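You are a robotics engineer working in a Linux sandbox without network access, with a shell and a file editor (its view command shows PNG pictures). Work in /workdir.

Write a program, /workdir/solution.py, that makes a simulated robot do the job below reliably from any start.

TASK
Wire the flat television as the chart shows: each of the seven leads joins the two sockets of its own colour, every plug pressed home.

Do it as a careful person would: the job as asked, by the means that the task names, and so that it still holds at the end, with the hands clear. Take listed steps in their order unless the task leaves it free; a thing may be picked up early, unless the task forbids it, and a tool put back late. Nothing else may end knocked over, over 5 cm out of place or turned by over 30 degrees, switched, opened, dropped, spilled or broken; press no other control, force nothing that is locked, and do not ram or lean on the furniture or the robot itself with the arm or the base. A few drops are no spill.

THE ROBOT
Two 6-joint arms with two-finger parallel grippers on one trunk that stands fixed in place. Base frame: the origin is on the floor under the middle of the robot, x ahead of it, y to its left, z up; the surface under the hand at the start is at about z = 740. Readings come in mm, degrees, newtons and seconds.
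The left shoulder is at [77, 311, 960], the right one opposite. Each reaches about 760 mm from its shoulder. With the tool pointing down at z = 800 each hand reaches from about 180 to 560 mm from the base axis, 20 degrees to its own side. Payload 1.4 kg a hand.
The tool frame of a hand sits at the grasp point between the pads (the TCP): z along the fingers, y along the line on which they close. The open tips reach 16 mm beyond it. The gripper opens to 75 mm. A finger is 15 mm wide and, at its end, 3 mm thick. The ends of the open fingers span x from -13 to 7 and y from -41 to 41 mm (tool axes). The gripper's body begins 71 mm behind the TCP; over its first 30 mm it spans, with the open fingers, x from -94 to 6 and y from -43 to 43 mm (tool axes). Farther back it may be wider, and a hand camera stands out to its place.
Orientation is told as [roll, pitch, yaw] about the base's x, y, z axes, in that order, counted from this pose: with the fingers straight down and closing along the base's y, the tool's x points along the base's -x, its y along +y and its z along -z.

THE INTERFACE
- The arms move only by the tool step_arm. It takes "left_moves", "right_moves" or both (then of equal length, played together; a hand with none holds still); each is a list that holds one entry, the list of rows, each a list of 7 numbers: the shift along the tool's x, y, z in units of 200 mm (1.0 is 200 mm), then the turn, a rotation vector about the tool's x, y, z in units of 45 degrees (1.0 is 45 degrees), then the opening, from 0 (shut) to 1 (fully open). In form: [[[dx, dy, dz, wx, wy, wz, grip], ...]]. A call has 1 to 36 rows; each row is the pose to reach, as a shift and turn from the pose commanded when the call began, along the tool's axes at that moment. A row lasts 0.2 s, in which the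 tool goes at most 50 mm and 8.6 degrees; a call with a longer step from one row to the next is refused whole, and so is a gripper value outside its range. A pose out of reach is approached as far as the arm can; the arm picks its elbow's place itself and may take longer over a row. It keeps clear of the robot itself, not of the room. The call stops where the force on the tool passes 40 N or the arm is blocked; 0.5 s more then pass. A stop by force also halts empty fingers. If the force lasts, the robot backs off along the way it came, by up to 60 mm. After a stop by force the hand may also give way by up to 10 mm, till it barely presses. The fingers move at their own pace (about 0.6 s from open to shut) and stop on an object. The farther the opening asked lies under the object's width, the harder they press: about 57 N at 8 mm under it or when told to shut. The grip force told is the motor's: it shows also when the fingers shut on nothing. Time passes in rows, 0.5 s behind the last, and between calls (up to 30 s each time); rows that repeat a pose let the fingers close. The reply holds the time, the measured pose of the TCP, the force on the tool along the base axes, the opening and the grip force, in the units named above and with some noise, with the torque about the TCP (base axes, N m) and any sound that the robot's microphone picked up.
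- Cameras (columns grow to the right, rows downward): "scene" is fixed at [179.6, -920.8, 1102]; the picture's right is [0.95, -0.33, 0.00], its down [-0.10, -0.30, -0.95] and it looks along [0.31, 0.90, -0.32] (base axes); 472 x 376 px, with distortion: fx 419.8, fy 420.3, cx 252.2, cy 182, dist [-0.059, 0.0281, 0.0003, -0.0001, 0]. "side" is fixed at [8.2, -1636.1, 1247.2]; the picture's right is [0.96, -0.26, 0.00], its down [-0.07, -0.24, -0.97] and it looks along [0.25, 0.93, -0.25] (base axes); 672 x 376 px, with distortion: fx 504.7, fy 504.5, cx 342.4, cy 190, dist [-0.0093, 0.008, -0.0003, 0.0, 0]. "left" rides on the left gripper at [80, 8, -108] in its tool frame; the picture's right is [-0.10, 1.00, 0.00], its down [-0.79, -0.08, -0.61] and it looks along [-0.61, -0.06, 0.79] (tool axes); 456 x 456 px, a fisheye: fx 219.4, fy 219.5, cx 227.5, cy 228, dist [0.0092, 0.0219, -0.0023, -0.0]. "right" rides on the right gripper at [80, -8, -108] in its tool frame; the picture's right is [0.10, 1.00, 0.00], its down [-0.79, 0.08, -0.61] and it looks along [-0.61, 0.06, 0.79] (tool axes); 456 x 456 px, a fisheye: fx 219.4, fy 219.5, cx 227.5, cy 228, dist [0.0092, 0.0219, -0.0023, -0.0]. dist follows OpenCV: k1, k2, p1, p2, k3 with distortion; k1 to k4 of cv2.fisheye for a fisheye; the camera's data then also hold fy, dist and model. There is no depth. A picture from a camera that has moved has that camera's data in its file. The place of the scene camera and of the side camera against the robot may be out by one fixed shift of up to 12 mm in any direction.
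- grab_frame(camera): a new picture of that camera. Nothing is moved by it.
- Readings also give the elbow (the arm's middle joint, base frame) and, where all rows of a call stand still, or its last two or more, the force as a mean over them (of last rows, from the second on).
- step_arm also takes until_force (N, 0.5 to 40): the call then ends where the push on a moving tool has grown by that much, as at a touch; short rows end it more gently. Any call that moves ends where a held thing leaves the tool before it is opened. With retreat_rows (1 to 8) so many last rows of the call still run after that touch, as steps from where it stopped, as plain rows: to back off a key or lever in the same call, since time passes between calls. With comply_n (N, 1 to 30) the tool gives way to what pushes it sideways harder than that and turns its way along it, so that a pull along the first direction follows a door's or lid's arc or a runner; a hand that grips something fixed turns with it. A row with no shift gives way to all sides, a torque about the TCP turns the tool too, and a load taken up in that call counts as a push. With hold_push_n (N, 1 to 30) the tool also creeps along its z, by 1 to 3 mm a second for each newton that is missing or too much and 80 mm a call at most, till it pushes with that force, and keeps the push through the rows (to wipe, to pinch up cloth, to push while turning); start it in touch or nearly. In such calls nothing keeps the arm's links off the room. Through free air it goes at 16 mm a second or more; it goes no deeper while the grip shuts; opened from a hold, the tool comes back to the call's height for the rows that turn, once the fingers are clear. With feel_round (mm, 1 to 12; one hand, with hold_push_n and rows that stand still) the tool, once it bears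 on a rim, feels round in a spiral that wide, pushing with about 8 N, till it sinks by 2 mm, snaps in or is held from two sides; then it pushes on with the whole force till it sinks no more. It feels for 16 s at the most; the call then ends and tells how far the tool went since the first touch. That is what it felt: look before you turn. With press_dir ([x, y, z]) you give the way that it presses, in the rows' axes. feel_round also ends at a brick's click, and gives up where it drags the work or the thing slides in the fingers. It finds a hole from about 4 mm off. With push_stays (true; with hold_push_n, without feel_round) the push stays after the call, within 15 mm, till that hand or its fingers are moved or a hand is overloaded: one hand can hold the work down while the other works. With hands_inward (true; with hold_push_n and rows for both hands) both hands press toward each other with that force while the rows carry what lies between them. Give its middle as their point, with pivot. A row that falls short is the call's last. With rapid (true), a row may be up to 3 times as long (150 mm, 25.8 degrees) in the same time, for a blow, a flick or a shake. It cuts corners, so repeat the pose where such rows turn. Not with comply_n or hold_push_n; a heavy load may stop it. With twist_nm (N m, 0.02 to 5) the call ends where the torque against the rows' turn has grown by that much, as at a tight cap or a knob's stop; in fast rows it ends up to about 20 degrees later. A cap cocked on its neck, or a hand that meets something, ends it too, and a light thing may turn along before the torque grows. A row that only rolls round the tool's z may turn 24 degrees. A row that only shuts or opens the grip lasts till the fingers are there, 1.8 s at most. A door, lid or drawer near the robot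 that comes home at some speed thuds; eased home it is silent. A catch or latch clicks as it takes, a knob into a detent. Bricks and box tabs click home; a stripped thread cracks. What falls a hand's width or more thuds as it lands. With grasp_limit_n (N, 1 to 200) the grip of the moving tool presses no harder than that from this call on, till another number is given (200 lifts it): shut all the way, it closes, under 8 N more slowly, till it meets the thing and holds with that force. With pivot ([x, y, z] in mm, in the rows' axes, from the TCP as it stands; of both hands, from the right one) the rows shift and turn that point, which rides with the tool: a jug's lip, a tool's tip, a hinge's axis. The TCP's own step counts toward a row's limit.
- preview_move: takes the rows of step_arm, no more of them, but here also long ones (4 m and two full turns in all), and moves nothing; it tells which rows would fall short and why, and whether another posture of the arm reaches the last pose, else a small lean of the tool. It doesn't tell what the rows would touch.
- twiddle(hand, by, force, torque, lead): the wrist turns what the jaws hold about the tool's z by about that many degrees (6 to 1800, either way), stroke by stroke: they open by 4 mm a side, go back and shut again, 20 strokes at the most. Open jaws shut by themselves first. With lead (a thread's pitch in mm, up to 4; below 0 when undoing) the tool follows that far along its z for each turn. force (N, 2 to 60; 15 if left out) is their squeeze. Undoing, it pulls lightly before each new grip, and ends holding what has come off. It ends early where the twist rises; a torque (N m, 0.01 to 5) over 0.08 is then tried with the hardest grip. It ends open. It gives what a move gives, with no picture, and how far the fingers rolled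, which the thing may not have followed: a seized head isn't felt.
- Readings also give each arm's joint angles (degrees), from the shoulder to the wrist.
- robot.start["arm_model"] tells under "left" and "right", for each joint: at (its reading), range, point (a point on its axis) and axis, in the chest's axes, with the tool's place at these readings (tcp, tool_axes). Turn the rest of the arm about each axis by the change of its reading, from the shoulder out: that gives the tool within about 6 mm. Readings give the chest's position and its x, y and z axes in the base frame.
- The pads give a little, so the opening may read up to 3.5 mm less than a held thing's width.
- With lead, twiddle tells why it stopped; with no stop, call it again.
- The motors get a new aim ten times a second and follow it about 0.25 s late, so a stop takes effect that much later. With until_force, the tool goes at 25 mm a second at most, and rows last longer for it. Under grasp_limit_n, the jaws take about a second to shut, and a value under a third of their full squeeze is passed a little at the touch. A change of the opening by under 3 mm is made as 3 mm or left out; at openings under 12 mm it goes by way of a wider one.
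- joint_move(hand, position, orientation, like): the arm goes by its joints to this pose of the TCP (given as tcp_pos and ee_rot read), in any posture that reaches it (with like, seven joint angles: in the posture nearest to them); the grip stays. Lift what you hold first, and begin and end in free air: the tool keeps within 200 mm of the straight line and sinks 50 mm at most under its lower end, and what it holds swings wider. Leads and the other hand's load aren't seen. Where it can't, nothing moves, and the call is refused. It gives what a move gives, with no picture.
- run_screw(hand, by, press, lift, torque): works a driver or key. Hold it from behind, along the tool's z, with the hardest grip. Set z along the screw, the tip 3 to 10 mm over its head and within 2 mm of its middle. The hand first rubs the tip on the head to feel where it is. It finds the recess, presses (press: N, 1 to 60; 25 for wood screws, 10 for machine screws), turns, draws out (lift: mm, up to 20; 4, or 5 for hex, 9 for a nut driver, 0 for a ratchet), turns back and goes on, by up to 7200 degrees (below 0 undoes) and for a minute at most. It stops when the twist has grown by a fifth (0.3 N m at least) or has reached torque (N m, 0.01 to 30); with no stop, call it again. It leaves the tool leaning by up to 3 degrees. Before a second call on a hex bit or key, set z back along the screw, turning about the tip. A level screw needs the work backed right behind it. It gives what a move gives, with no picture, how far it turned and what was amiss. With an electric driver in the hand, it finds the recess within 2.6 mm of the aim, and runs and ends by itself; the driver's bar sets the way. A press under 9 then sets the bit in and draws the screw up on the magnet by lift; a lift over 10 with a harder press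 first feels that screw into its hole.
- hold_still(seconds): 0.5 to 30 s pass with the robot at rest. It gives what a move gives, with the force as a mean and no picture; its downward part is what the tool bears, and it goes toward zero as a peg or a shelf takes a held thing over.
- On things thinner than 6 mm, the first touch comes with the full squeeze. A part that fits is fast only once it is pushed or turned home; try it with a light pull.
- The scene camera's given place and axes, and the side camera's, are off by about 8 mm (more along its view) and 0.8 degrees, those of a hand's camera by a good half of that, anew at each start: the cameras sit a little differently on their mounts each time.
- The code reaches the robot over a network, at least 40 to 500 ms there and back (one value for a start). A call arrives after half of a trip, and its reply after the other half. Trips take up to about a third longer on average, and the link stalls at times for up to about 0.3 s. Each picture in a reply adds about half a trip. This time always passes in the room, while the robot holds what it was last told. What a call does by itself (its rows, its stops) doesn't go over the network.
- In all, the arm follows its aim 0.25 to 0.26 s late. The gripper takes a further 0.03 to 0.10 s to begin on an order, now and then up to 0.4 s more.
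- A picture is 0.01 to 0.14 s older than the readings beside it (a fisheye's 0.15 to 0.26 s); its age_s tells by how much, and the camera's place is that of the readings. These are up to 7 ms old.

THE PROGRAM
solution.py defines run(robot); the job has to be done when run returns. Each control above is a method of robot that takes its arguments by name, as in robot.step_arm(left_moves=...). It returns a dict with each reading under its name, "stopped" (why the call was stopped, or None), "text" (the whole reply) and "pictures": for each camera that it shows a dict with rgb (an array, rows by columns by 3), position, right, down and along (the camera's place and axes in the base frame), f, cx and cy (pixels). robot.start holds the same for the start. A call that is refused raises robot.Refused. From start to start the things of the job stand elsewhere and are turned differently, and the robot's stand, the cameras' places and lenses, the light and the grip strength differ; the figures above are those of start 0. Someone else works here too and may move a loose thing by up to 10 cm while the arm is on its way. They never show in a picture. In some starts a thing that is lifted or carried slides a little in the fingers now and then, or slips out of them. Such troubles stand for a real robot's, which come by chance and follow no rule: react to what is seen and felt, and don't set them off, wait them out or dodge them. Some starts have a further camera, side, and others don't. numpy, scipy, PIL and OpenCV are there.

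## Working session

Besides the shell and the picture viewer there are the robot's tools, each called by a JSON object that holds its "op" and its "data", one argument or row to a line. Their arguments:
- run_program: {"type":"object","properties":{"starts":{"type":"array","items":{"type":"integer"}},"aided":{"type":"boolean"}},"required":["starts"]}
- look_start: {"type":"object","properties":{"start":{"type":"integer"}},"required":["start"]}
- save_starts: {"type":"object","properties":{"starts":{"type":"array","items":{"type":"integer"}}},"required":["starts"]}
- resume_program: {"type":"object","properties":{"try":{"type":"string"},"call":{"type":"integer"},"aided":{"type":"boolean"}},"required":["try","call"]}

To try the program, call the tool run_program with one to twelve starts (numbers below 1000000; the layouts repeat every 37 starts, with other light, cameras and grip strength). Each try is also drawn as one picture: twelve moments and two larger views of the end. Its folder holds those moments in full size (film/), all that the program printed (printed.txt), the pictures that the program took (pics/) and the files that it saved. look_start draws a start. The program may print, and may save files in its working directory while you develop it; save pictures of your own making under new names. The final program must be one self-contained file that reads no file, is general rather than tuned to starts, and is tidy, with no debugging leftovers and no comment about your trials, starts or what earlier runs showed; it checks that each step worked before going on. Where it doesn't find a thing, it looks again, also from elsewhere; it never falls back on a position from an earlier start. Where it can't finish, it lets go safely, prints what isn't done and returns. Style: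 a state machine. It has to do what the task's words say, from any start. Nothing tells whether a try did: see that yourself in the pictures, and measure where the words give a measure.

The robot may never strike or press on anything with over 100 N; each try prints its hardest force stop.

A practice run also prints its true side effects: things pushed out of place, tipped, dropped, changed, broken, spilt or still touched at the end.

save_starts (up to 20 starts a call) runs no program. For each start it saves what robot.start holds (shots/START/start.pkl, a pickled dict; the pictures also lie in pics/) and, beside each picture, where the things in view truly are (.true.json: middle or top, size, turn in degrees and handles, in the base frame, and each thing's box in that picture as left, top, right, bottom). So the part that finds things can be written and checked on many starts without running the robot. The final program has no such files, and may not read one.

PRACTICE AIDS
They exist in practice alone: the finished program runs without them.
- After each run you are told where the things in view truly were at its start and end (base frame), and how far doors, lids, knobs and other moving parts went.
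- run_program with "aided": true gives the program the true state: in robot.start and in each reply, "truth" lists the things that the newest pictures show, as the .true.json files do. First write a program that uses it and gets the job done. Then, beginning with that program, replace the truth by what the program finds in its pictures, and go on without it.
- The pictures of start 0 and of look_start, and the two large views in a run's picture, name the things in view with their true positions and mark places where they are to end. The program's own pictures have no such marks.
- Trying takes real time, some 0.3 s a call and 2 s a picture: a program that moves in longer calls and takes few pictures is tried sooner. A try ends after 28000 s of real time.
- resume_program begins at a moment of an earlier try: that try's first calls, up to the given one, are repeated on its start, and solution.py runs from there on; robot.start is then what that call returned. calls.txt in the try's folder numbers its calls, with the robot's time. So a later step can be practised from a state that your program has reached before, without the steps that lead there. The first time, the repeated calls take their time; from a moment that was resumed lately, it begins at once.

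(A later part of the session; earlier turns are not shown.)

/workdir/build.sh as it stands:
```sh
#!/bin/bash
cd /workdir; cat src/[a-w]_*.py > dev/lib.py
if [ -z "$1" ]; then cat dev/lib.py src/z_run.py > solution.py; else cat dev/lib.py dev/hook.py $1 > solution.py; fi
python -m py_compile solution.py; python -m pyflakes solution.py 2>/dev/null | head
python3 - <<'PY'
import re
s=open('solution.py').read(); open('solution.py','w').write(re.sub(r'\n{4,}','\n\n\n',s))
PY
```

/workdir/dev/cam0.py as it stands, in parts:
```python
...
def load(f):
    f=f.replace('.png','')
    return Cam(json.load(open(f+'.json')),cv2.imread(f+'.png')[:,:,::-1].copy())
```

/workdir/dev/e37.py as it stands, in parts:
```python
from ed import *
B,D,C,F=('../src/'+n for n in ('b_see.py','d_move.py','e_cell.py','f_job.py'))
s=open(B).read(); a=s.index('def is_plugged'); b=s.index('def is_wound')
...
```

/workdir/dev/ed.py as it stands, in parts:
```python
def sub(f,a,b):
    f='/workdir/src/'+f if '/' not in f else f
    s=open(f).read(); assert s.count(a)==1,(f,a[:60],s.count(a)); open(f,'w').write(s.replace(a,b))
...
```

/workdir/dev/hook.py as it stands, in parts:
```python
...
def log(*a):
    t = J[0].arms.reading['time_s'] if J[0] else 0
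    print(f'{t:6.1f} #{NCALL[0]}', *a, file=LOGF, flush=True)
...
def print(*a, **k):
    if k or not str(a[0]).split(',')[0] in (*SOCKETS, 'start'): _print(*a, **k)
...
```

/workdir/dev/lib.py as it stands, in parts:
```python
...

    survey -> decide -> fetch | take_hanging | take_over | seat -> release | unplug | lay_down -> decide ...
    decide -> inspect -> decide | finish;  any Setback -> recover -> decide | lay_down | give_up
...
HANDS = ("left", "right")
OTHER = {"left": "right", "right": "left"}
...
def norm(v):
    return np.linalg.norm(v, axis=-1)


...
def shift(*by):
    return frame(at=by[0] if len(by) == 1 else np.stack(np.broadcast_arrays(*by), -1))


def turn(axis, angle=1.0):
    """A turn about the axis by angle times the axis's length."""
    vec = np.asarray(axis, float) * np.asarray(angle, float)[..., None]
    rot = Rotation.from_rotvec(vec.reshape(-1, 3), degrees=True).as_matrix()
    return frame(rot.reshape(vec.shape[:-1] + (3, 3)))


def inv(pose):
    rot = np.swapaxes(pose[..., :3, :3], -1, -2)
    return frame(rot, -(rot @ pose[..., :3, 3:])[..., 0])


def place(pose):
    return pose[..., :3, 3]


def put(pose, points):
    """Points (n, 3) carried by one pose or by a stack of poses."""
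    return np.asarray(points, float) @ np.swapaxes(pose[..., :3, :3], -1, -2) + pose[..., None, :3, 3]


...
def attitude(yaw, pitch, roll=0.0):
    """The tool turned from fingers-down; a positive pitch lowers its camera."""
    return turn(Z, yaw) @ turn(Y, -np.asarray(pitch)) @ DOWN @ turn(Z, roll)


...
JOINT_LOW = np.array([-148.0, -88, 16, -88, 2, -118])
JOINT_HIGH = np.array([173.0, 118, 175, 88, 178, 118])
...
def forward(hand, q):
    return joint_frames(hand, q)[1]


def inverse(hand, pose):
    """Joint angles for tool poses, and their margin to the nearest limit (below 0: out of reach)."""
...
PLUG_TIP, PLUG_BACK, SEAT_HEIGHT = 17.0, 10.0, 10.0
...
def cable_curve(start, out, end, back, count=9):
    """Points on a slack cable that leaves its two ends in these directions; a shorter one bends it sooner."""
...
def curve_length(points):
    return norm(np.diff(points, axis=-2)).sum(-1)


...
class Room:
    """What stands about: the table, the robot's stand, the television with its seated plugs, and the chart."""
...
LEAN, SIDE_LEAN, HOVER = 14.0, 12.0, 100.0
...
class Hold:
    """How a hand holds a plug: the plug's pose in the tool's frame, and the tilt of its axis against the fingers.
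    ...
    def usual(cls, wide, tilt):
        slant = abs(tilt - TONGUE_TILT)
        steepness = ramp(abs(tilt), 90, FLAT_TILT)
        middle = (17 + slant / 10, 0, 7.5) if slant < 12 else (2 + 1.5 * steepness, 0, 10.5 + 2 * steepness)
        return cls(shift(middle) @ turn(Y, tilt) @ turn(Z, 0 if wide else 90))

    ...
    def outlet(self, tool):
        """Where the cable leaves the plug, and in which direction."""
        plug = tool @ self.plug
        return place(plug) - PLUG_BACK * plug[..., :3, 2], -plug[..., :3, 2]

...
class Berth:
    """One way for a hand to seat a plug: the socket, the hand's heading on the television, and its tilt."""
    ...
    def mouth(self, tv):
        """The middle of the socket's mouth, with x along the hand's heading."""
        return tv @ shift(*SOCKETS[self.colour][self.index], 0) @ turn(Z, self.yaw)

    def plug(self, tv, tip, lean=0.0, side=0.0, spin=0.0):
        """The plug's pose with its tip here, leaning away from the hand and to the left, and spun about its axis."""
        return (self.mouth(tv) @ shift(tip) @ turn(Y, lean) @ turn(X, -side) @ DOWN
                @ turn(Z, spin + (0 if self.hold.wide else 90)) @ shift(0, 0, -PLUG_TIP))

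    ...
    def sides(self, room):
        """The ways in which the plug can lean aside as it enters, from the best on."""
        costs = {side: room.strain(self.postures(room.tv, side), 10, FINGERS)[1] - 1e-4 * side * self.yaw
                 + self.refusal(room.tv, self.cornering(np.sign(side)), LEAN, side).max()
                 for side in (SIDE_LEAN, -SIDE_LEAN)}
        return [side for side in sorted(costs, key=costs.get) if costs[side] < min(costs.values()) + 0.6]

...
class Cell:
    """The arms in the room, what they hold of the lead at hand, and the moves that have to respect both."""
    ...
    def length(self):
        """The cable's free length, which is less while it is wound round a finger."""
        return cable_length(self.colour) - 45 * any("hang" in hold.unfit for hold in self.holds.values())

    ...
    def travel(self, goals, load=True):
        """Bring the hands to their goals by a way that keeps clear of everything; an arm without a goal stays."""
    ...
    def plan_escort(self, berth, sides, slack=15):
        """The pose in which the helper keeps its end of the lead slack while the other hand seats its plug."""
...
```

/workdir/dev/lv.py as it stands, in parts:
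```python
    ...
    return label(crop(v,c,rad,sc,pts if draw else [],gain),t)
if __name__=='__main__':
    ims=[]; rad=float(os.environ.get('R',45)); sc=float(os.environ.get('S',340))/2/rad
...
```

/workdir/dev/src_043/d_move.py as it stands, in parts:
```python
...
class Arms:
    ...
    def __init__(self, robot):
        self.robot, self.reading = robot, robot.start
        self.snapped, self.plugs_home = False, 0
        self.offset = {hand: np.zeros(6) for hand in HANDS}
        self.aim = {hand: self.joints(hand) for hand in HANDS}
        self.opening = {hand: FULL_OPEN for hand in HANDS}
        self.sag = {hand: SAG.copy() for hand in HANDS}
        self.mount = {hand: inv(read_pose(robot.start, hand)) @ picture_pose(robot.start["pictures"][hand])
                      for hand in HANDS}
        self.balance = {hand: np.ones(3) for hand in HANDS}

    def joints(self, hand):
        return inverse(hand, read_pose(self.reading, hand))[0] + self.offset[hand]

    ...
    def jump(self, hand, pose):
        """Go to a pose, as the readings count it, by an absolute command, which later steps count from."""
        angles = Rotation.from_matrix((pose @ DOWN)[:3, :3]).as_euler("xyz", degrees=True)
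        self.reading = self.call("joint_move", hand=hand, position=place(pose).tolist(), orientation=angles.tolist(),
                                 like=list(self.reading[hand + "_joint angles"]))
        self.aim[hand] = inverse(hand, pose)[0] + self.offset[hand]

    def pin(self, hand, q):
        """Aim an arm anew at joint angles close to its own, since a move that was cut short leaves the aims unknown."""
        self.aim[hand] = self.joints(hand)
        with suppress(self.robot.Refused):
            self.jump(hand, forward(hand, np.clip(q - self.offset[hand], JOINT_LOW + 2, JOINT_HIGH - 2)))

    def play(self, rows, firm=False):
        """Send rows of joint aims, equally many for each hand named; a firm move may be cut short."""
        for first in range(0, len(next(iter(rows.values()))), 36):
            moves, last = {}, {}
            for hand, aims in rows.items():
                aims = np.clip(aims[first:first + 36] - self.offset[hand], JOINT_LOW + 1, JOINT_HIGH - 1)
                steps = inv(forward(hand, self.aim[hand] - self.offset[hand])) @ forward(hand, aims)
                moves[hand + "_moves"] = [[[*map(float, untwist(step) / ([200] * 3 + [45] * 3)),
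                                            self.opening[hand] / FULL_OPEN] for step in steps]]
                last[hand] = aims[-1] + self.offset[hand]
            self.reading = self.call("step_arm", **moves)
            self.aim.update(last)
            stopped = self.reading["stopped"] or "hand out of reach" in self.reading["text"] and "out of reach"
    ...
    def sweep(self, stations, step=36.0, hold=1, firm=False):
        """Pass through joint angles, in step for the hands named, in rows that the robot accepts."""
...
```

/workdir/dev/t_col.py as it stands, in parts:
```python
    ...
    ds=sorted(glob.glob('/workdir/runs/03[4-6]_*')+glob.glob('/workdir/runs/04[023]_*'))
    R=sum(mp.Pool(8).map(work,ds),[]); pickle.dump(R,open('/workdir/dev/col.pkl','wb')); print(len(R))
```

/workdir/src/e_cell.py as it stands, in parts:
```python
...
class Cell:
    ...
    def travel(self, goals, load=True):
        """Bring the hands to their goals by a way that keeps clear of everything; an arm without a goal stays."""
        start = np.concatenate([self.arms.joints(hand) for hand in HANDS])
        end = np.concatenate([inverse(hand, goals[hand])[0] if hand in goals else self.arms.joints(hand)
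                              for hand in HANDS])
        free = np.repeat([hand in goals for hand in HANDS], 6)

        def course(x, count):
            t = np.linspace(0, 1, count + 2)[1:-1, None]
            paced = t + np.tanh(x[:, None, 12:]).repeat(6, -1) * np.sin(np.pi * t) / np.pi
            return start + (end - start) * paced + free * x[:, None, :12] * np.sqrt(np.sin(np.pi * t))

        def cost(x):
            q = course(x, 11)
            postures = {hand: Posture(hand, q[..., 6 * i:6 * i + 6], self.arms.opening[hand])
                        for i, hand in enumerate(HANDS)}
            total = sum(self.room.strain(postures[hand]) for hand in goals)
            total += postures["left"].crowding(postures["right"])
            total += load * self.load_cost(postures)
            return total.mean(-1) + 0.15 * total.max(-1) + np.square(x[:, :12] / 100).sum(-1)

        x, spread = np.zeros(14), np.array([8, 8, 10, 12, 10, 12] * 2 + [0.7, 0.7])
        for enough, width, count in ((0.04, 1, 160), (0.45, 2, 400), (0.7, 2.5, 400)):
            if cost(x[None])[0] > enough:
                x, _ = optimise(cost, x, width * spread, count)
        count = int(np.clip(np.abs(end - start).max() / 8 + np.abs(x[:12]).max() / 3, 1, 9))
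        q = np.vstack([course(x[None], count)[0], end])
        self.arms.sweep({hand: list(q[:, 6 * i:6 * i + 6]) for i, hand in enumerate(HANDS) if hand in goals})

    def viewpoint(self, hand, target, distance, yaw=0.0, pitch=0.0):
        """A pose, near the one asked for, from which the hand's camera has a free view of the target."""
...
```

```bash
cd /workdir && grep -n "#245\|#246" runs/044_start25/log.txt | cut -c1-420; sed -n 243,249p runs/044_start25/calls.txt | cut -c1-250; cat > /tmp/t4.py <<'E'
import glob,re
for d in sorted(glob.glob('runs/03[5-9]_start*')+glob.glob('runs/04*_start*')):
    try: L=open(d+'/log.txt').read().split('\n')
    except: continue
    out=[]
    for i,l in enumerate(L):
        if 'TEXT step_arm' in l and ('hand out of reach' in l or 'topped' in l or 'locked' in l):
            n=int(l.split()[1][1:]); nxt=next((m for m in L[i+1:] if 'TEXT' not in m and len(m.split())>2),'0 #0 x')
            k=int(nxt.split()[1][1:])-n
            out.append(f"#{n}+{k}{'!' if k<2 else ''}{'(arm)' if 'other arm' in l else ''}")
    lags=[(l.split()[1],float(re.findall(r'\[ *(\S+)',l)[0])) for l in L if 'rise lag' in l]
    big=[f'{a}:{b:.0f}' for a,b in lags if b>19]
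    if out or big: print(d[5:],' '.join(out),'| LAG',' '.join(big))
E
python /tmp/t4.py | cut -c1-330
```

```text
256: 569.4 #245    TEXT step_arm ['right hand out of reach, approached as far as the arm can: row 9 (row 9: the arm would meet the other arm; short by 4.0 mm and 0.0 degrees)']
257: 573.4 #245    ARMS dist [15.  6. -8. -8. -2.  1.  4.  6.  9. 11. 11. 11. 11.]
258: 573.4 #245 SETBACK a move was stopped (out of reach)
259: 573.4 #245 RECOVER green right   {'left': (53, 3, 'n')}
260: 575.4 #246 TAKE_HANGING green right 64 ('left', ('green', 0), -90, False) {'left': (53, 3, 'n')}
261: 575.4 #246    opt 6 0.45 [ 387.2   81.6 1109.7  -41.7   33.7   85.7] 0.4
262: 575.4 #246    opt 6 0.32 [ 408.7   84.3 1109.9  -24.7   29.6  113.9] 0.4
263: 575.4 #246    opt 6 0.37 [ 370.4   49.2 1104.8  -32.5   56.8 -108. ] 0.4
264: 575.4 #246   offer 0.32 [ 409.   84. 1110.] [-25.  30. 114.]
243 569.4 s step_arm
244 569.8 s grab_frame
245 573.4 s step_arm
246 575.4 s step_arm
247 584.6 s step_arm
248 586.9 s hold_still
249 587.2 s grab_frame
035_start0 #197+2 #404+2 #530+2 | LAG 
035_start16 #338+2 #409+2 #427+2 | LAG 
035_start3 #320+2 #323+2 #402+2 | LAG 
035_start38 #205+2 #660+2 | LAG 
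035_start39 #309+2 #312+2 | LAG 
035_start41 #239+2 #242+2 #245+2 #248+2 #251+2 #262+2 #265+2 #268+2 #271+2 #274+2 #496+2 #499+2 #533+2 #616+2 #870+2 | LAG 
035_start43 #482+2 #719+2 #722+2 | LAG #257:22 #728:19
035_start44 #262+2 #334+2 | LAG 
035_start46 #95+2 #113+2 #195+2 #388+2 #419+2 #422+2 #425+2 #428+2 #431+2 #449+2 #452+2 #455+2 #458+2 #461+2 #497+2 #506+2 #509+2 #512+2 #515+2 #866+2 | LAG 
035_start47 #102+2 #415+2 #418+2 #449+2 #452+2 #455+2 #534+2 #565+2 #673+2 | LAG 
035_start49 #242+2 #409+2 | LAG 
035_start50 #163+2 #250+2 | LAG 
036_start37 #207+2 #450+2 #563+2 | LAG 
036_start40 #370+1!(arm) #372+1!(arm) #374+2(arm) #525+2 #528+2 #1052+2 #1101+2 #1120+2 | LAG 
036_start42 #376+2 #540+2 #684+2 | LAG 
036_start45 #90+2 #105+2 #108+2 #344+2 #347+2 #350+2 #353+2 #396+2 #405+2 #424+2 #427+2 #430+2 #433+2 #801+2 #804+2 #848+2 #851+2 #854+2 #857+2 | LAG #813:21
036_start48 #130+2 #133+2 #136+2 #139+2 #142+2 #155+2 #158+2 #161+2 #164+2 #167+2 #170+2 #446+2 #449+2 #452+2 #723+2 | LAG #175:20
036_start51 #181+2 #219+2 #516+2 #746+2 | LAG #186:19 #280:20 #300:30 #972:22 #1028:28
036_start52 #101+2 #104+2 #296+2 #299+2 #302+2 #305+2 #345+2 #348+2 #403+2(arm) #520+2 #551+2 #554+2 #649+2 #733+2 | LAG 
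036_start53 #155+2 #273+2 #343+2 #346+2 #406+2 | LAG 
036_start54 #93+2 #96+2 #186+2 #252+2 #255+2 #815+2 #934+2 #937+2 #1125+2 #1128+2 | LAG 
036_start55 #253+2 #600+2 | LAG 
036_start56 #851+2 #854+2 | LAG 
036_start83 #85+2 #103+2 #196+2 #413+2 #665+2 | LAG 
040_start45 #100+2 #103+2 #121+2 #124+2 #127+2 #130+2 #297+2 #306+2 #354+2 #357+2 #360+2 #363+2 #366+2 #389+2 #392+2 #395+2 #398+2 #401+2 #426+2 #429+2 #432+2 #435+2 #438+2 #454+2 #457+2 #460+2 #463+2 #466+2 #516+2 #519+2 | LAG 
040_start51 #189+2 #192+2 #252+2 #337+2 | LAG 
040_start54 #92+2 #376+2 #624+2 | LAG 
040_start76 #94+2 #243+2 #414+2 | LAG 
040_start78 #179+2 #409+2 #543+2 #546+2 #549+2 #552+2 #555+2 #792+2 | LAG 
040_start80 #571+2 #617+2 | LAG 
040_start82 #86+2 #89+2 #103+2 #106+2 #376+2 #379+2 #406+2 #422+2 #425+2 #428+2 #638+2 #666+2 #675+2 #685+2 #802+2 | LAG 
040_start85 #110+2 #113+2 #393+2 #396+2 #443+2 #446+2 #449+2 #452+2 #455+2 #464+2 #467+2 #470+2 #473+2 #476+2 #487+2 #490+2 #493+2 #496+2 #499+2 #731+2 #734+2 | LAG 
040_start88 #175+2 #565+2 | LAG 
040_start91 #112+2 #115+2 #118+2 #121+2 #442+2 #445+2 #480+2 | LAG #50:21
040_start93 #295+2 #569+2 #682+2 #685+2 | LAG 
042_start1 #83+2 #93+2 #172+2 #195+2 #198+2 #241+2 #244+2 #247+2 #442+2 #445+2 | LAG #1004:27 #1310:22
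042_start2 #98+2 #151+2 #299+2 #368+2 #665+2 | LAG #903:25 #922:20
042_start23 #108+2 #111+2 #114+2 #131+2 #210+2 #239+2 #309+2 #312+2 #482+2 #485+2 #573+2 #602+2 #667+2 #670+2 #673+2 #703+2 | LAG 
042_start25 #103+2 #122+2 #248+2 #300+2 #484+2 #587+2 #707+2 #710+2 | LAG 
042_start3 #412+2 | LAG 
042_start4 #186+2 #189+2 #625+2 #864+2 | LAG 
043_start1 #171+2 #283+2 #286+2 #537+2 #1506+2 #1509+2 #1603+2 #1606+2 #1733+2(arm) #1736+2(arm) #1739+2(arm) | LAG #936:26
043_start11 #126+2 #178+2 #352+2(arm) #390+2 #436+2 #775+2 #778+2 #782+2 #819+2 #1013+2 #1016+2 #1091+2 #1094+2 #1128+2 #1236+2 #1274+3 | LAG #275:25 #457:19 #785:20 #1293:24 #1313:27 #1321:27 #1342:21 #1350:19 #1358:26 #1382:25 #1390:26 #1398:21
043_start2 #340+2 #412+2 | LAG 
043_start5 #117+2 #120+2 #123+2 #326+2 #561+2 #1086+2 #1160+2 #1163+2 #1203+2 #1225+2 #1299+2 #1670+2 #1677+2 #1690+2 #1703+2 #1708+2 #1721+2 #1734+2 #1739+2 #1752+2 #1757+2 #1770+2 #1783+2 #1788+2 | LAG #778:20
043_start7 #133+2 #136+2 #139+2 #142+2 #239+2 #365+2 | LAG 
043_start9 #78+2 #87+2 #98+2 #107+2 #167+2 #214+2 #233+2 #236+2 #241+2 #474+2 #477+2 #871+2 #1110+2(arm) #1195+2 #1198+2 #1275+2 #1278+2 #1281+2 #1387+2(arm) #1463+2 #1466+2 #1616+2 #1619+2 | LAG #877:19 #928:28 #991:24 #1017:21 #1666:25
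044_start11 #101+2 #111+2 #231+2 #245+2 #290+2 #436+2 #439+2 #442+2 #485+2 #488+2 #689+2 #692+2 #695+2 | LAG #666:20
044_start15 #105+2 #108+2 #111+2 #279+2 #282+2 #285+2 #315+2 #318+2 #413+2 #491+2 #614+2 #617+2 #705+2 | LAG 
044_start18 #260+2 #263+2 | LAG 
044_start23 #106+2 #109+2 #112+2 #115+2 #118+2 #121+2 #124+2 #143+2 #146+2 #213+2 #216+2 #256+2 #417+2 #420+2 #520+2 #534+2 #601+2 #636+2 #725+2 #728+2 | LAG 
044_start25 #109+2 #112+2 #115+2 #118+2 #121+2 #142+2 #245+0!(arm) #665+4 #880+2 #883+2 #967+2 #970+2 #1105+2 #1217+2 | LAG #471:24 #494:20 #550:24 #669:27 #985:26
044_start3 #297+2 | LAG 
044_start8 #86+2 #89+2 #92+2 #107+2 #204+2 #298+2 #381+2 #674+2 #677+2 | LAG 
044_start9 #89+2 #387+2 #612+2 #615+2 #618+2 #646+2 | LAG #624:19
```

```bash
cd /workdir && cp -r src dev/src_044 && cat > /tmp/e1.py <<'E'
import sys; sys.path.insert(0,'/workdir/dev')
from ed import sub
sub('d_move.py','''        self.snapped, self.plugs_home = False, 0
''','''        self.snapped, self.plugs_home, self.adrift = False, 0, set()
''')
sub('d_move.py','''        """Aim an arm anew at joint angles close to its own, since a move that was cut short leaves the aims unknown."""
        self.aim[hand] = self.joints(hand)
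        with suppress(self.robot.Refused):
            self.jump(hand, forward(hand, np.clip(q - self.offset[hand], JOINT_LOW + 2, JOINT_HIGH - 2)))
''','''        """Aim an arm anew at joint angles close to its own, since a move that was cut short leaves the aims unknown.

        The robot refuses that while the arms are close together; the arm then counts as adrift till it has worked.
        """
        self.aim[hand] = q
        self.adrift.add(hand)
        with suppress(self.robot.Refused):
            self.jump(hand, forward(hand, np.clip(q - self.offset[hand], JOINT_LOW + 2, JOINT_HIGH - 2)))
            if self.reading["stopped"]:
                self.aim[hand] = self.joints(hand)
            else:
                self.adrift.remove(hand)

    def pin_adrift(self):
        for hand in sorted(self.adrift):
            self.pin(hand, self.aim[hand])
''')
sub('e_cell.py','''        start = np.concatenate([self.arms.joints(hand) for hand in HANDS])
''','''        self.arms.pin_adrift()
        start = np.concatenate([self.arms.joints(hand) for hand in HANDS])
''')
sub('e_cell.py','''        self.arms.sweep({hand: list(q[:, 6 * i:6 * i + 6]) for i, hand in enumerate(HANDS) if hand in goals})
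''','''        self.arms.sweep({hand: list(q[:, 6 * i:6 * i + 6]) for i, hand in enumerate(HANDS) if hand in goals})
        self.arms.pin_adrift()
''')
E
python /tmp/e1.py && ./build.sh dev/x5.py; cat > /tmp/t5.py <<'E'
import glob,re,numpy as np
rows=[]
for d in sorted(glob.glob('runs/03[5-9]_start*')+glob.glob('runs/04[0234]_start*')):
    try: L=open(d+'/log.txt').read().split('\n')
    except: continue
    for i,l in enumerate(L):
        if ' SEAT ' in l and l.count("'n')")+l.count("'w')")==2:
            tip=None; res=''
            for m in L[i+1:i+400]:
                w=m.split()
                if len(w)<3: continue
                if w[2]=='tip' and tip is None: tip=np.array(re.findall(r'\[(.*?)\]',m)[0].split(),float)
                if w[2]=='SETBACK': res='!'
                if w[2] in('RELEASE','RECOVER'): break
            b=l[l.index('('):l.index('{')]; hs=eval(l[l.index('{'):]); hand=eval(b)[0]; o=[v for h,v in hs.items() if h!=hand][0]
            if tip is not None: rows.append((b,'tongue' if o[0]<0 else 'body',f"{d[5:8]}_{d.split('start')[1]}{l.split()[1]}",np.linalg.norm(tip[:2]),res))
import collections
G=collections.defaultdict(list)
for r in rows: G[r[:2]].append(r[2:])
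for k,v in sorted(G.items()):
    print(k,len(v),'med %.0f'%np.median([x[1] for x in v]),' '.join(f'{x[0]}:{x[1]:.0f}{x[2]}' for x in v if x[1]>17 or x[2]))
E
python /tmp/t5.py
```

```text
("('left', ('blue', 0), -90, False) ", 'tongue') 1 med 2 
("('left', ('blue', 1), -90, False) ", 'body') 3 med 3 
("('left', ('blue', 1), 0, False) ", 'body') 24 med 6 
("('left', ('brown', 0), -90, False) ", 'body') 6 med 4 
("('left', ('brown', 0), -90, False) ", 'tongue') 36 med 5 
("('left', ('brown', 0), 0, False) ", 'tongue') 2 med 4 
("('left', ('brown', 0), 90, False) ", 'tongue') 1 med 47 043_1#1722:47!
("('left', ('brown', 1), 0, False) ", 'tongue') 1 med 8 
("('left', ('brown', 1), 90, False) ", 'tongue') 2 med 48 044_23#327:64! 044_23#344:32!
("('left', ('green', 0), -90, False) ", 'body') 4 med 7 044_25#269:39!
("('left', ('green', 0), 0, False) ", 'tongue') 1 med 3 
("('left', ('green', 1), -90, False) ", 'body') 3 med 20 043_7#229:20 044_25#287:42!
("('left', ('green', 1), -90, False) ", 'tongue') 4 med 4 042_1#1134:7!
("('left', ('green', 1), 0, False) ", 'body') 2 med 7 
("('left', ('orange', 0), 90, False) ", 'tongue') 1 med 13 
("('left', ('orange', 1), -90, False) ", 'tongue') 29 med 4 
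("('left', ('orange', 1), 0, False) ", 'tongue') 27 med 7 035_46#367:36 035_47#398:36 040_45#279:35 040_85#374:43 043_11#745:88! 043_9#453:34 044_11#417:39 044_8#259:123! 044_8#276:24
("('left', ('red', 0), -90, False) ", 'body') 3 med 1 
("('left', ('red', 0), -90, False) ", 'tongue') 19 med 4 035_46#788:19
("('left', ('red', 1), 0, False) ", 'body') 2 med 5 
("('left', ('white', 0), 90, False) ", 'tongue') 1 med 7 
("('left', ('white', 1), -90, False) ", 'body') 11 med 7 
("('left', ('white', 1), -90, False) ", 'tongue') 36 med 5 035_46#670:25 036_40#225:5! 042_2#138:5!
("('left', ('yellow', 0), 0, False) ", 'body') 2 med 6 
("('left', ('yellow', 1), -90, False) ", 'body') 1 med 12 
("('right', ('blue', 0), 90, False) ", 'body') 26 med 4 042_3#473:9!
("('right', ('blue', 1), 90, False) ", 'tongue') 5 med 5 
("('right', ('brown', 0), 0, False) ", 'body') 2 med 2 
("('right', ('brown', 0), 90, False) ", 'body') 7 med 10 
("('right', ('brown', 1), 90, False) ", 'body') 2 med 6 
("('right', ('green', 0), 90, False) ", 'tongue') 7 med 4 
("('right', ('green', 1), 90, False) ", 'body') 41 med 4 043_5#319:3!
("('right', ('red', 0), 90, False) ", 'body') 30 med 6 035_16#326:24 036_53#257:18 043_5#506:4!
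("('right', ('red', 1), 90, False) ", 'tongue') 4 med 3 
("('right', ('white', 0), 90, False) ", 'body') 1 med 8 
("('right', ('white', 0), 90, False) ", 'tongue') 8 med 3 
("('right', ('white', 1), 90, False) ", 'body') 3 med 7 
("('right', ('yellow', 1), 90, False) ", 'body') 8 med 3 
("('right', ('yellow', 1), 90, False) ", 'tongue') 48 med 4 043_2#374:5!
```

```bash
cd /workdir && cat > /tmp/t6.py <<'E'
import sys; sys.path.insert(0,'/workdir/dev')
from lv import *
import re,types
def cell(tv,colour,holds,seated):
    c=Cell.__new__(Cell); c.room=Room(); c.room.tv=tv; c.room.seated=seated; c.colour=colour; c.holds=holds
    c.arms=types.SimpleNamespace(opening={'left':0,'right':0}); return c
def cases(pat):
    for d in sorted(glob.glob('/workdir/runs/035_start*')+glob.glob('/workdir/runs/04[0234]_start*')):
        try: T=open(d+'/log.txt').read().split('\n')
        except: continue
        seated=set(); L=None
        for i,l in enumerate(T):
            if ' RELEASE ' in l: seated.add(eval(l[l.index('('):l.index('{')])[1])
            if ' SEAT ' in l and pat in l and l.count("'n')")+l.count("'w')")==2:
                L=L or pickle.load(open(d+'/L.pkl','rb')); n=int(l.split()[1][1:]); r=next((r for r in L if r['n']>n),None)
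                tip=next((m for m in T[i:] if ' tip ' in m),None)
                if r is None or tip is None: continue
                tip=np.array(re.findall(r'\[(.*?)\]',tip)[0].split(),float)
                yield d.split('runs/')[1].replace('start',''),n,r,eval(l[l.index('('):l.index('{')]),eval(l[l.index('{'):]),set(seated),tip
if __name__=='__main__':
  for d,n,r,b,hs,seated,tip in cases(sys.argv[1]):
    berth=Berth(b[0],*b[1],b[2],40 if b[3] else 52); holds={h:Hold.usual(v[2]=='w',v[0]) for h,v in hs.items()}
    c=cell(r['tv'],b[1][0],holds,seated); sides=berth.sides(c.room); out=[]
    for k in range(3):
        tool=c.plan_escort(berth,sides); H=holds[OTHER[b[0]]]; o,w=H.outlet(tool); back=place(berth.seated(c.room.tv))+PLUG_BACK*Z
        cab=cable_curve(o,w,back,Z); m=inv(berth.mouth(c.room.tv))
        out.append(f"{put(m,[o])[0].round()} {(m[:3,:3]@w).round(1)} sp {c.length()-curve_length(cab):.0f}")
    print(d,n,'tip',tip.round(),'sock',place(berth.mouth(c.room.tv))[:2].round(),sides[0],'|'.join(out[:2]))
E
python /tmp/t6.py "('left', ('orange', 1), 0, False) {" | cut -c1-200;  R=228 S=380 N=4 RAW=1 python dev/lv.py 044_8:242-262,279 044_11:404-421
```

```text
035_0 185 tip [-1. -8. 55.] sock [551.  32.] 12.0 [  40. -139.  112.] [-0.4 -0.3 -0.9] sp 21|[  42. -137.  107.] [-0.5 -0.3 -0.8] sp 21
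035_41 227 tip [ 5. -5. 53.] sock [549.  48.] 12.0 [  43. -147.   96.] [-0.2 -0.3 -0.9] sp 17|[  42. -142.  105.] [-0.3 -0.3 -0.9] sp 19
035_46 367 tip [-17. -32.  39.] sock [582. 126.] 12.0 [  39. -145.  104.] [-0.3 -0.3 -0.9] sp 17|[  39. -143.  105.] [-0.2 -0.2 -0.9] sp 20
035_47 398 tip [-18. -31.  38.] sock [577.  73.] 12.0 [  38. -144.  107.] [-0.3 -0.3 -0.9] sp 17|[  38. -144.  107.] [-0.4 -0.4 -0.8] sp 16
040_45 279 tip [-20. -29.  39.] sock [625. 151.] 12.0 [  31. -139.  103.] [-0.3  0.1 -1. ] sp 31|[  27. -150.   86.] [-0.5 -0.1 -0.9] sp 23
040_54 366 tip [-2. -4. 48.] sock [554.  68.] 12.0 [  42. -147.   98.] [-0.2 -0.4 -0.9] sp 16|[  39. -147.  101.] [-0.4 -0.4 -0.8] sp 15
040_78 167 tip [ 1. -2. 47.] sock [548.  47.] 12.0 [  41. -143.  104.] [-0.4 -0.4 -0.8] sp 18|[  41. -143.  103.] [-0.3 -0.4 -0.9] sp 18
040_82 367 tip [-5.  3. 44.] sock [624. 152.] 12.0 [  31. -150.  103.] [-0.3 -0.2 -0.9] sp 16|[  36. -144.   98.] [-0.2 -0.2 -1. ] sp 23
040_85 374 tip [-26. -35.  35.] sock [589.  47.] 12.0 [  34. -143.  107.] [-0.3 -0.2 -0.9] sp 20|[  42. -147.  101.] [-0.1 -0.3 -0.9] sp 16
040_91 432 tip [-1. -3. 45.] sock [556.  67.] 12.0 [  40. -139.  108.] [-0.4 -0.3 -0.9] sp 21|[  41. -142.  102.] [-0.4 -0.3 -0.9] sp 20
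042_23 200 tip [ 3. -3. 47.] sock [618. 119.] 12.0 [  40. -147.   93.] [-0.1 -0.2 -1. ] sp 20|[  32. -150.  101.] [-0.3 -0.3 -0.9] sp 16
042_4 174 tip [ 0. -6. 50.] sock [548.  47.] 12.0 [  35. -139.  110.] [-0.5 -0.2 -0.9] sp 22|[  33. -151.   89.] [-0.4 -0.3 -0.9] sp 18
043_11 745 tip [-28. -84.  56.] sock [590.  47.] 12.0 [  41. -145.  104.] [-0.3 -0.4 -0.9] sp 15|[  37. -147.  101.] [-0.3 -0.4 -0.9] sp 16
043_11 761 tip [ 1. -4. 54.] sock [590.  47.] 12.0 [  43. -137.  111.] [-0.4 -0.2 -0.9] sp 23|[  40. -142.  102.] [-0.4 -0.3 -0.9] sp 20
043_9 453 tip [-17. -29.  37.] sock [582. 127.] 12.0 [  37. -140.   96.] [-0.4 -0.1 -0.9] sp 29|[  32. -142.  107.] [-0.4 -0.2 -0.9] sp 22
044_11 417 tip [-20. -34.  33.] sock [590.  47.] 12.0 [  44. -143.  108.] [-0.1 -0.3 -0.9] sp 17|[  38. -146.  103.] [-0.3 -0.4 -0.9] sp 16
044_15 270 tip [-4. -7. 50.] sock [600.  87.] 12.0 [  42. -138.  112.] [-0.3 -0.2 -0.9] sp 22|[  33. -152.  100.] [-0.2 -0.2 -1. ] sp 15
044_23 203 tip [ 1. -6. 50.] sock [617. 119.] 12.0 [  37. -147.   90.] [-0.3 -0.3 -0.9] sp 21|[  41. -149.   95.] [-0.2 -0.4 -0.9] sp 15
044_8 259 tip [ -49. -112.   54.] sock [624. 153.] 12.0 [  34. -146.   92.] [-0.4 -0.2 -0.9] sp 24|[  29. -139.  103.] [-0.4  0.  -0.9] sp 30
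044_8 276 tip [-15. -19.  32.] sock [624. 153.] 12.0 [  36. -150.   98.] [-0.4 -0.2 -0.9] sp 17|[  31. -151.  101.] [-0.3 -0.2 -0.9] sp 16
044_9 375 tip [ 4. -6. 53.] sock [582. 126.] 12.0 [  43. -145.  102.] [-0.2 -0.4 -0.9] sp 16|[  41. -143.   96.] [-0.2 -0.3 -0.9] sp 22
```

View /workdir/v/a.png

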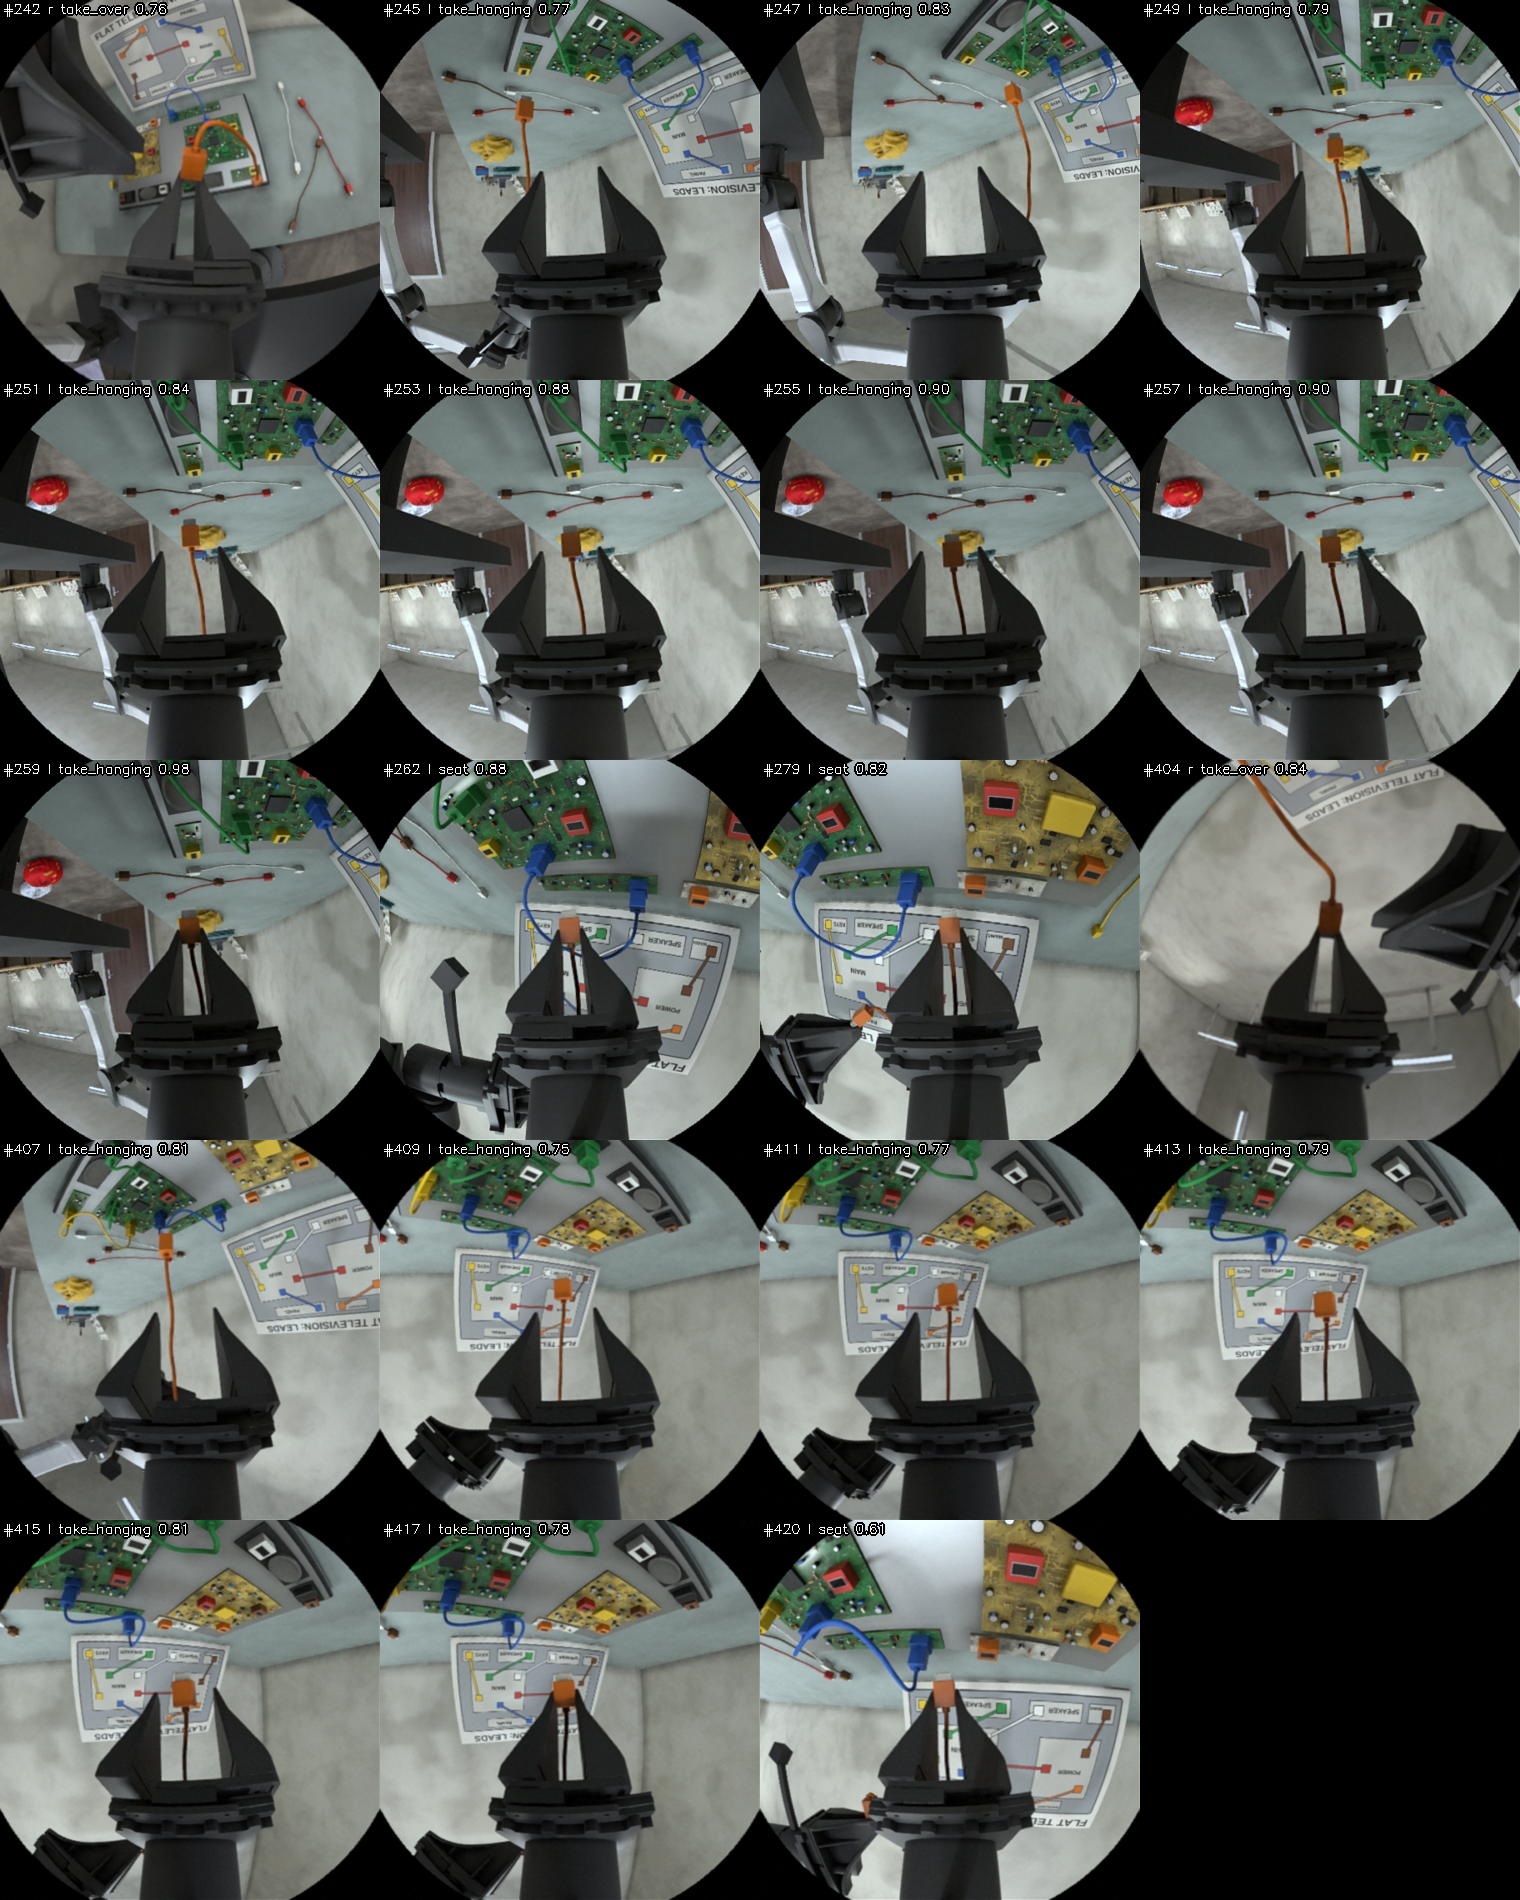

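```bash
cd /workdir && cat > /tmp/t7.py <<'E'
import sys; sys.path.insert(0,'/tmp')
from t6 import *
def setup(d,n,r,b,hs,seated):
    D='/workdir/runs/'+d.replace('_','_start'); T=open(D+'/log.txt').read().split('\n'); L=pickle.load(open(D+'/L.pkl','rb'))
    prev=[x for x in L if x['n']<=n][-1]
    if prev['state']!='take_hanging': return None
    off=[l for l in T if ' offer ' in l and int(l.split()[1][1:])<=n][-1]; p,a=[np.array(x.split(),float) for x in re.findall(r'\[(.*?)\]',off)]
    berth=Berth(b[0],*b[1],b[2],40 if b[3] else 52); holds={h:Hold.usual(v[2]=='w',v[0]) for h,v in hs.items()}
    c=cell(r['tv'],b[1][0],holds,seated); sides=berth.sides(c.room)
    now={prev['h']:prev['tool'],OTHER[prev['h']]:shift(p)@attitude(*a)}
    c.arms.joints=lambda h:inverse(h,now[h])[0]; c.arms.pin_adrift=lambda:None
    got={}; c.arms.sweep=lambda st:got.update(st)
    goals={b[0]:berth.plug(c.room.tv,HOVER*Z,LEAN,sides[0])@inv(holds[b[0]].plug),OTHER[b[0]]:c.plan_escort(berth,sides)}
    c.travel(goals); h=b[0]; o=OTHER[h]
    th,to=(forward(k,np.vstack([c.arms.joints(k),got[k]])) for k in (h,o))
    th=np.concatenate([th,[berth.plug(c.room.tv,35*Z,LEAN,sides[0])@inv(holds[h].plug)]]); to=np.concatenate([to,to[-1:]])
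    end=holds[o].outlet(to)[0]; pl=th@holds[h].plug
    v=put(inv(th@shift(place(holds[h].plug))@turn(Y,holds[h].tilt)),end[:,None])[:,0]
    return v*[-1,1,-1]
if __name__=='__main__':
  for d,n,r,b,hs,seated,tip in cases(sys.argv[1]):
    v=setup(d,n,r,b,hs,seated)
    if v is not None: print('BAD ' if norm(tip[:2])>25 else '    ',d,'ahead',v[:,0].round().astype(int),'side',v[::3,1].round().astype(int),'up',v[::3,2].round().astype(int))
E
python /tmp/t7.py "('left', ('orange', 1), 0, False) {" | cut -c1-200; echo;  python /tmp/t7.py "('left', ('blue', 1), 0, False) {" | cut -c1-200 | head -8; echo;  python /tmp/t7.py "('left', ('white', 1), -90, False) {" | cut -c1-200 | head -5
```

```text
     035_0 ahead [47 19  8  5  7 14 25 37 48 53 35 20] side [ -3  38  20 -65] up [191 176 120  38]
     035_41 ahead [64 34 18 10  9 14 22 32 41 47 39 23] side [-12  33  12 -72] up [176 180 126  39]
BAD  035_46 ahead [49 31 18 10  6  8 16 30 47 58 34 18] side [ -3  39  12 -78] up [183 194 157  56]
BAD  035_47 ahead [ 29  76  96 109 115 114 107  94  76  58  38  22] side [-49 -31 -20 -56] up [190 158 111  10]
BAD  040_45 ahead [ 25  76  97 112 119 122 119 113 102  87  35  19] side [-45 -43 -42 -98] up [188 161 117  15]
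     040_54 ahead [41 17  6  1  1  7 18 31 46 55 41 25] side [-14  32  32 -53] up [194 183 134  46]
     040_78 ahead [50 16  1 -6 -5  4 20 41 62 72 38 22] side [ 11  38  28 -61] up [176 193 146  40]
     040_82 ahead [ 29  79 110 129 137 132 115  87  54  27  26  10] side [ -39  -19  -59 -113] up [195 143 129  66]
BAD  040_85 ahead [ 34  65  83  97 106 109 106  98  85  70  38  22] side [-47  23  35 -46] up [186 172 124  22]
     040_91 ahead [ 28  77 102 119 132 138 134 119  95  69  40  25] side [ -44  -36  -70 -101] up [190 112 114  79]
     042_23 ahead [38 37 28 18  7 -1 -5  0 15 36 34 18] side [ -50  -20  -69 -159] up [191 201 179  59]
     042_4 ahead [50 18  2 -4 -3  6 20 36 52 61 37 22] side [  2   1 -24 -94] up [189 183 141  58]
BAD  043_11 ahead [53  8 -6 -6  2 17 35 54 68 72 41 26] side [  7  83  80 -43] up [176 157 110  56]
BAD  043_9 ahead [ 28  -5  -1   6  12  13   8  -2 -12 -10  41  26] side [ -43  -64  -88 -140] up [196 183 157  69]
BAD  044_11 ahead [ 32  42  40  32  19   3 -12 -23 -21  -4  39  23] side [ -57  -59  -84 -142] up [187 186 153  44]
     044_15 ahead [41 17  4 -3 -3  5 20 41 60 67 36 21] side [ 22  23  14 -78] up [199 186 147  53]
     044_23 ahead [ 41  84 111 133 150 157 153 137 113  84  39  23] side [-45  33  42 -46] up [207 134  76  10]
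BAD  044_8 ahead [50 21  8  2  2  8 22 39 54 59 28 12] side [ 15  23   8 -77] up [193 194 156  42]
     044_9 ahead [43 25 15  8  6  9 18 30 44 52 33 17] side [ -3  21   9 -72] up [195 186 145  48]

     035_46 ahead [ 47  66  77  91 108 125 139 145 137 109  27  11] side [  3  53  22 -92] up [173 161 101 -19]
     035_47 ahead [122 116  90  59  31  10   0   0  10  23  46  31] side [-101 -138 -108 -122] up [-70 -55 -66 -52]
     040_45 ahead [ 43  81 101 116 127 134 134 127 111  87  50  35] side [-48 -22  13 -61] up [163 136  94   3]
     040_54 ahead [ 11  56  82 101 113 117 112  99  79  51   1 -15] side [ -58  -46  -67 -123] up [168 163 111  -2]
     040_82 ahead [ 55  79  94 106 115 121 122 117 106  88  54  38] side [-46 -20   7 -63] up [165 110  62 -11]
     040_85 ahead [116  92  63  34   8 -10 -16 -10   7  27  54  38] side [-105 -137  -86  -92] up [-56 -60 -56 -20]
     040_91 ahead [ 24  65  87 103 112 114 108  95  75  48  -6 -22] side [-36 -33 -53 -94] up [180 120  77 -23]
     042_23 ahead [122  94  56  19  -9 -25 -26 -15   5  27  55  39] side [-103 -145 -104 -118] up [-56 -39 -40 -27]

     035_0 ahead [ 77  47  34  28  28  32  40  51  66  84 119 103] side [ 25  -4 -23 -14] up [194 179 136  72]
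     035_16 ahead [ 54  83  87  83  73  59  46  41  49  71 112  96] side [-33  -9  13 -10] up [184 175 148  72]
     035_3 ahead [116 123 116 103  83  58  38  32  48  83 120 104] side [-58  -9  17 -16] up [170 156 145  81]
     035_39 ahead [-37 -23 -16 -10  -3   6  20  39  63  91 120 104] side [30 44 53 26] up [215 176 119  45]
     035_41 ahead [ 65  54  33  10  -8 -14  -2  29  71 106 119 103] side [-71 -62 -71 -17] up [158 190 153  80]
```

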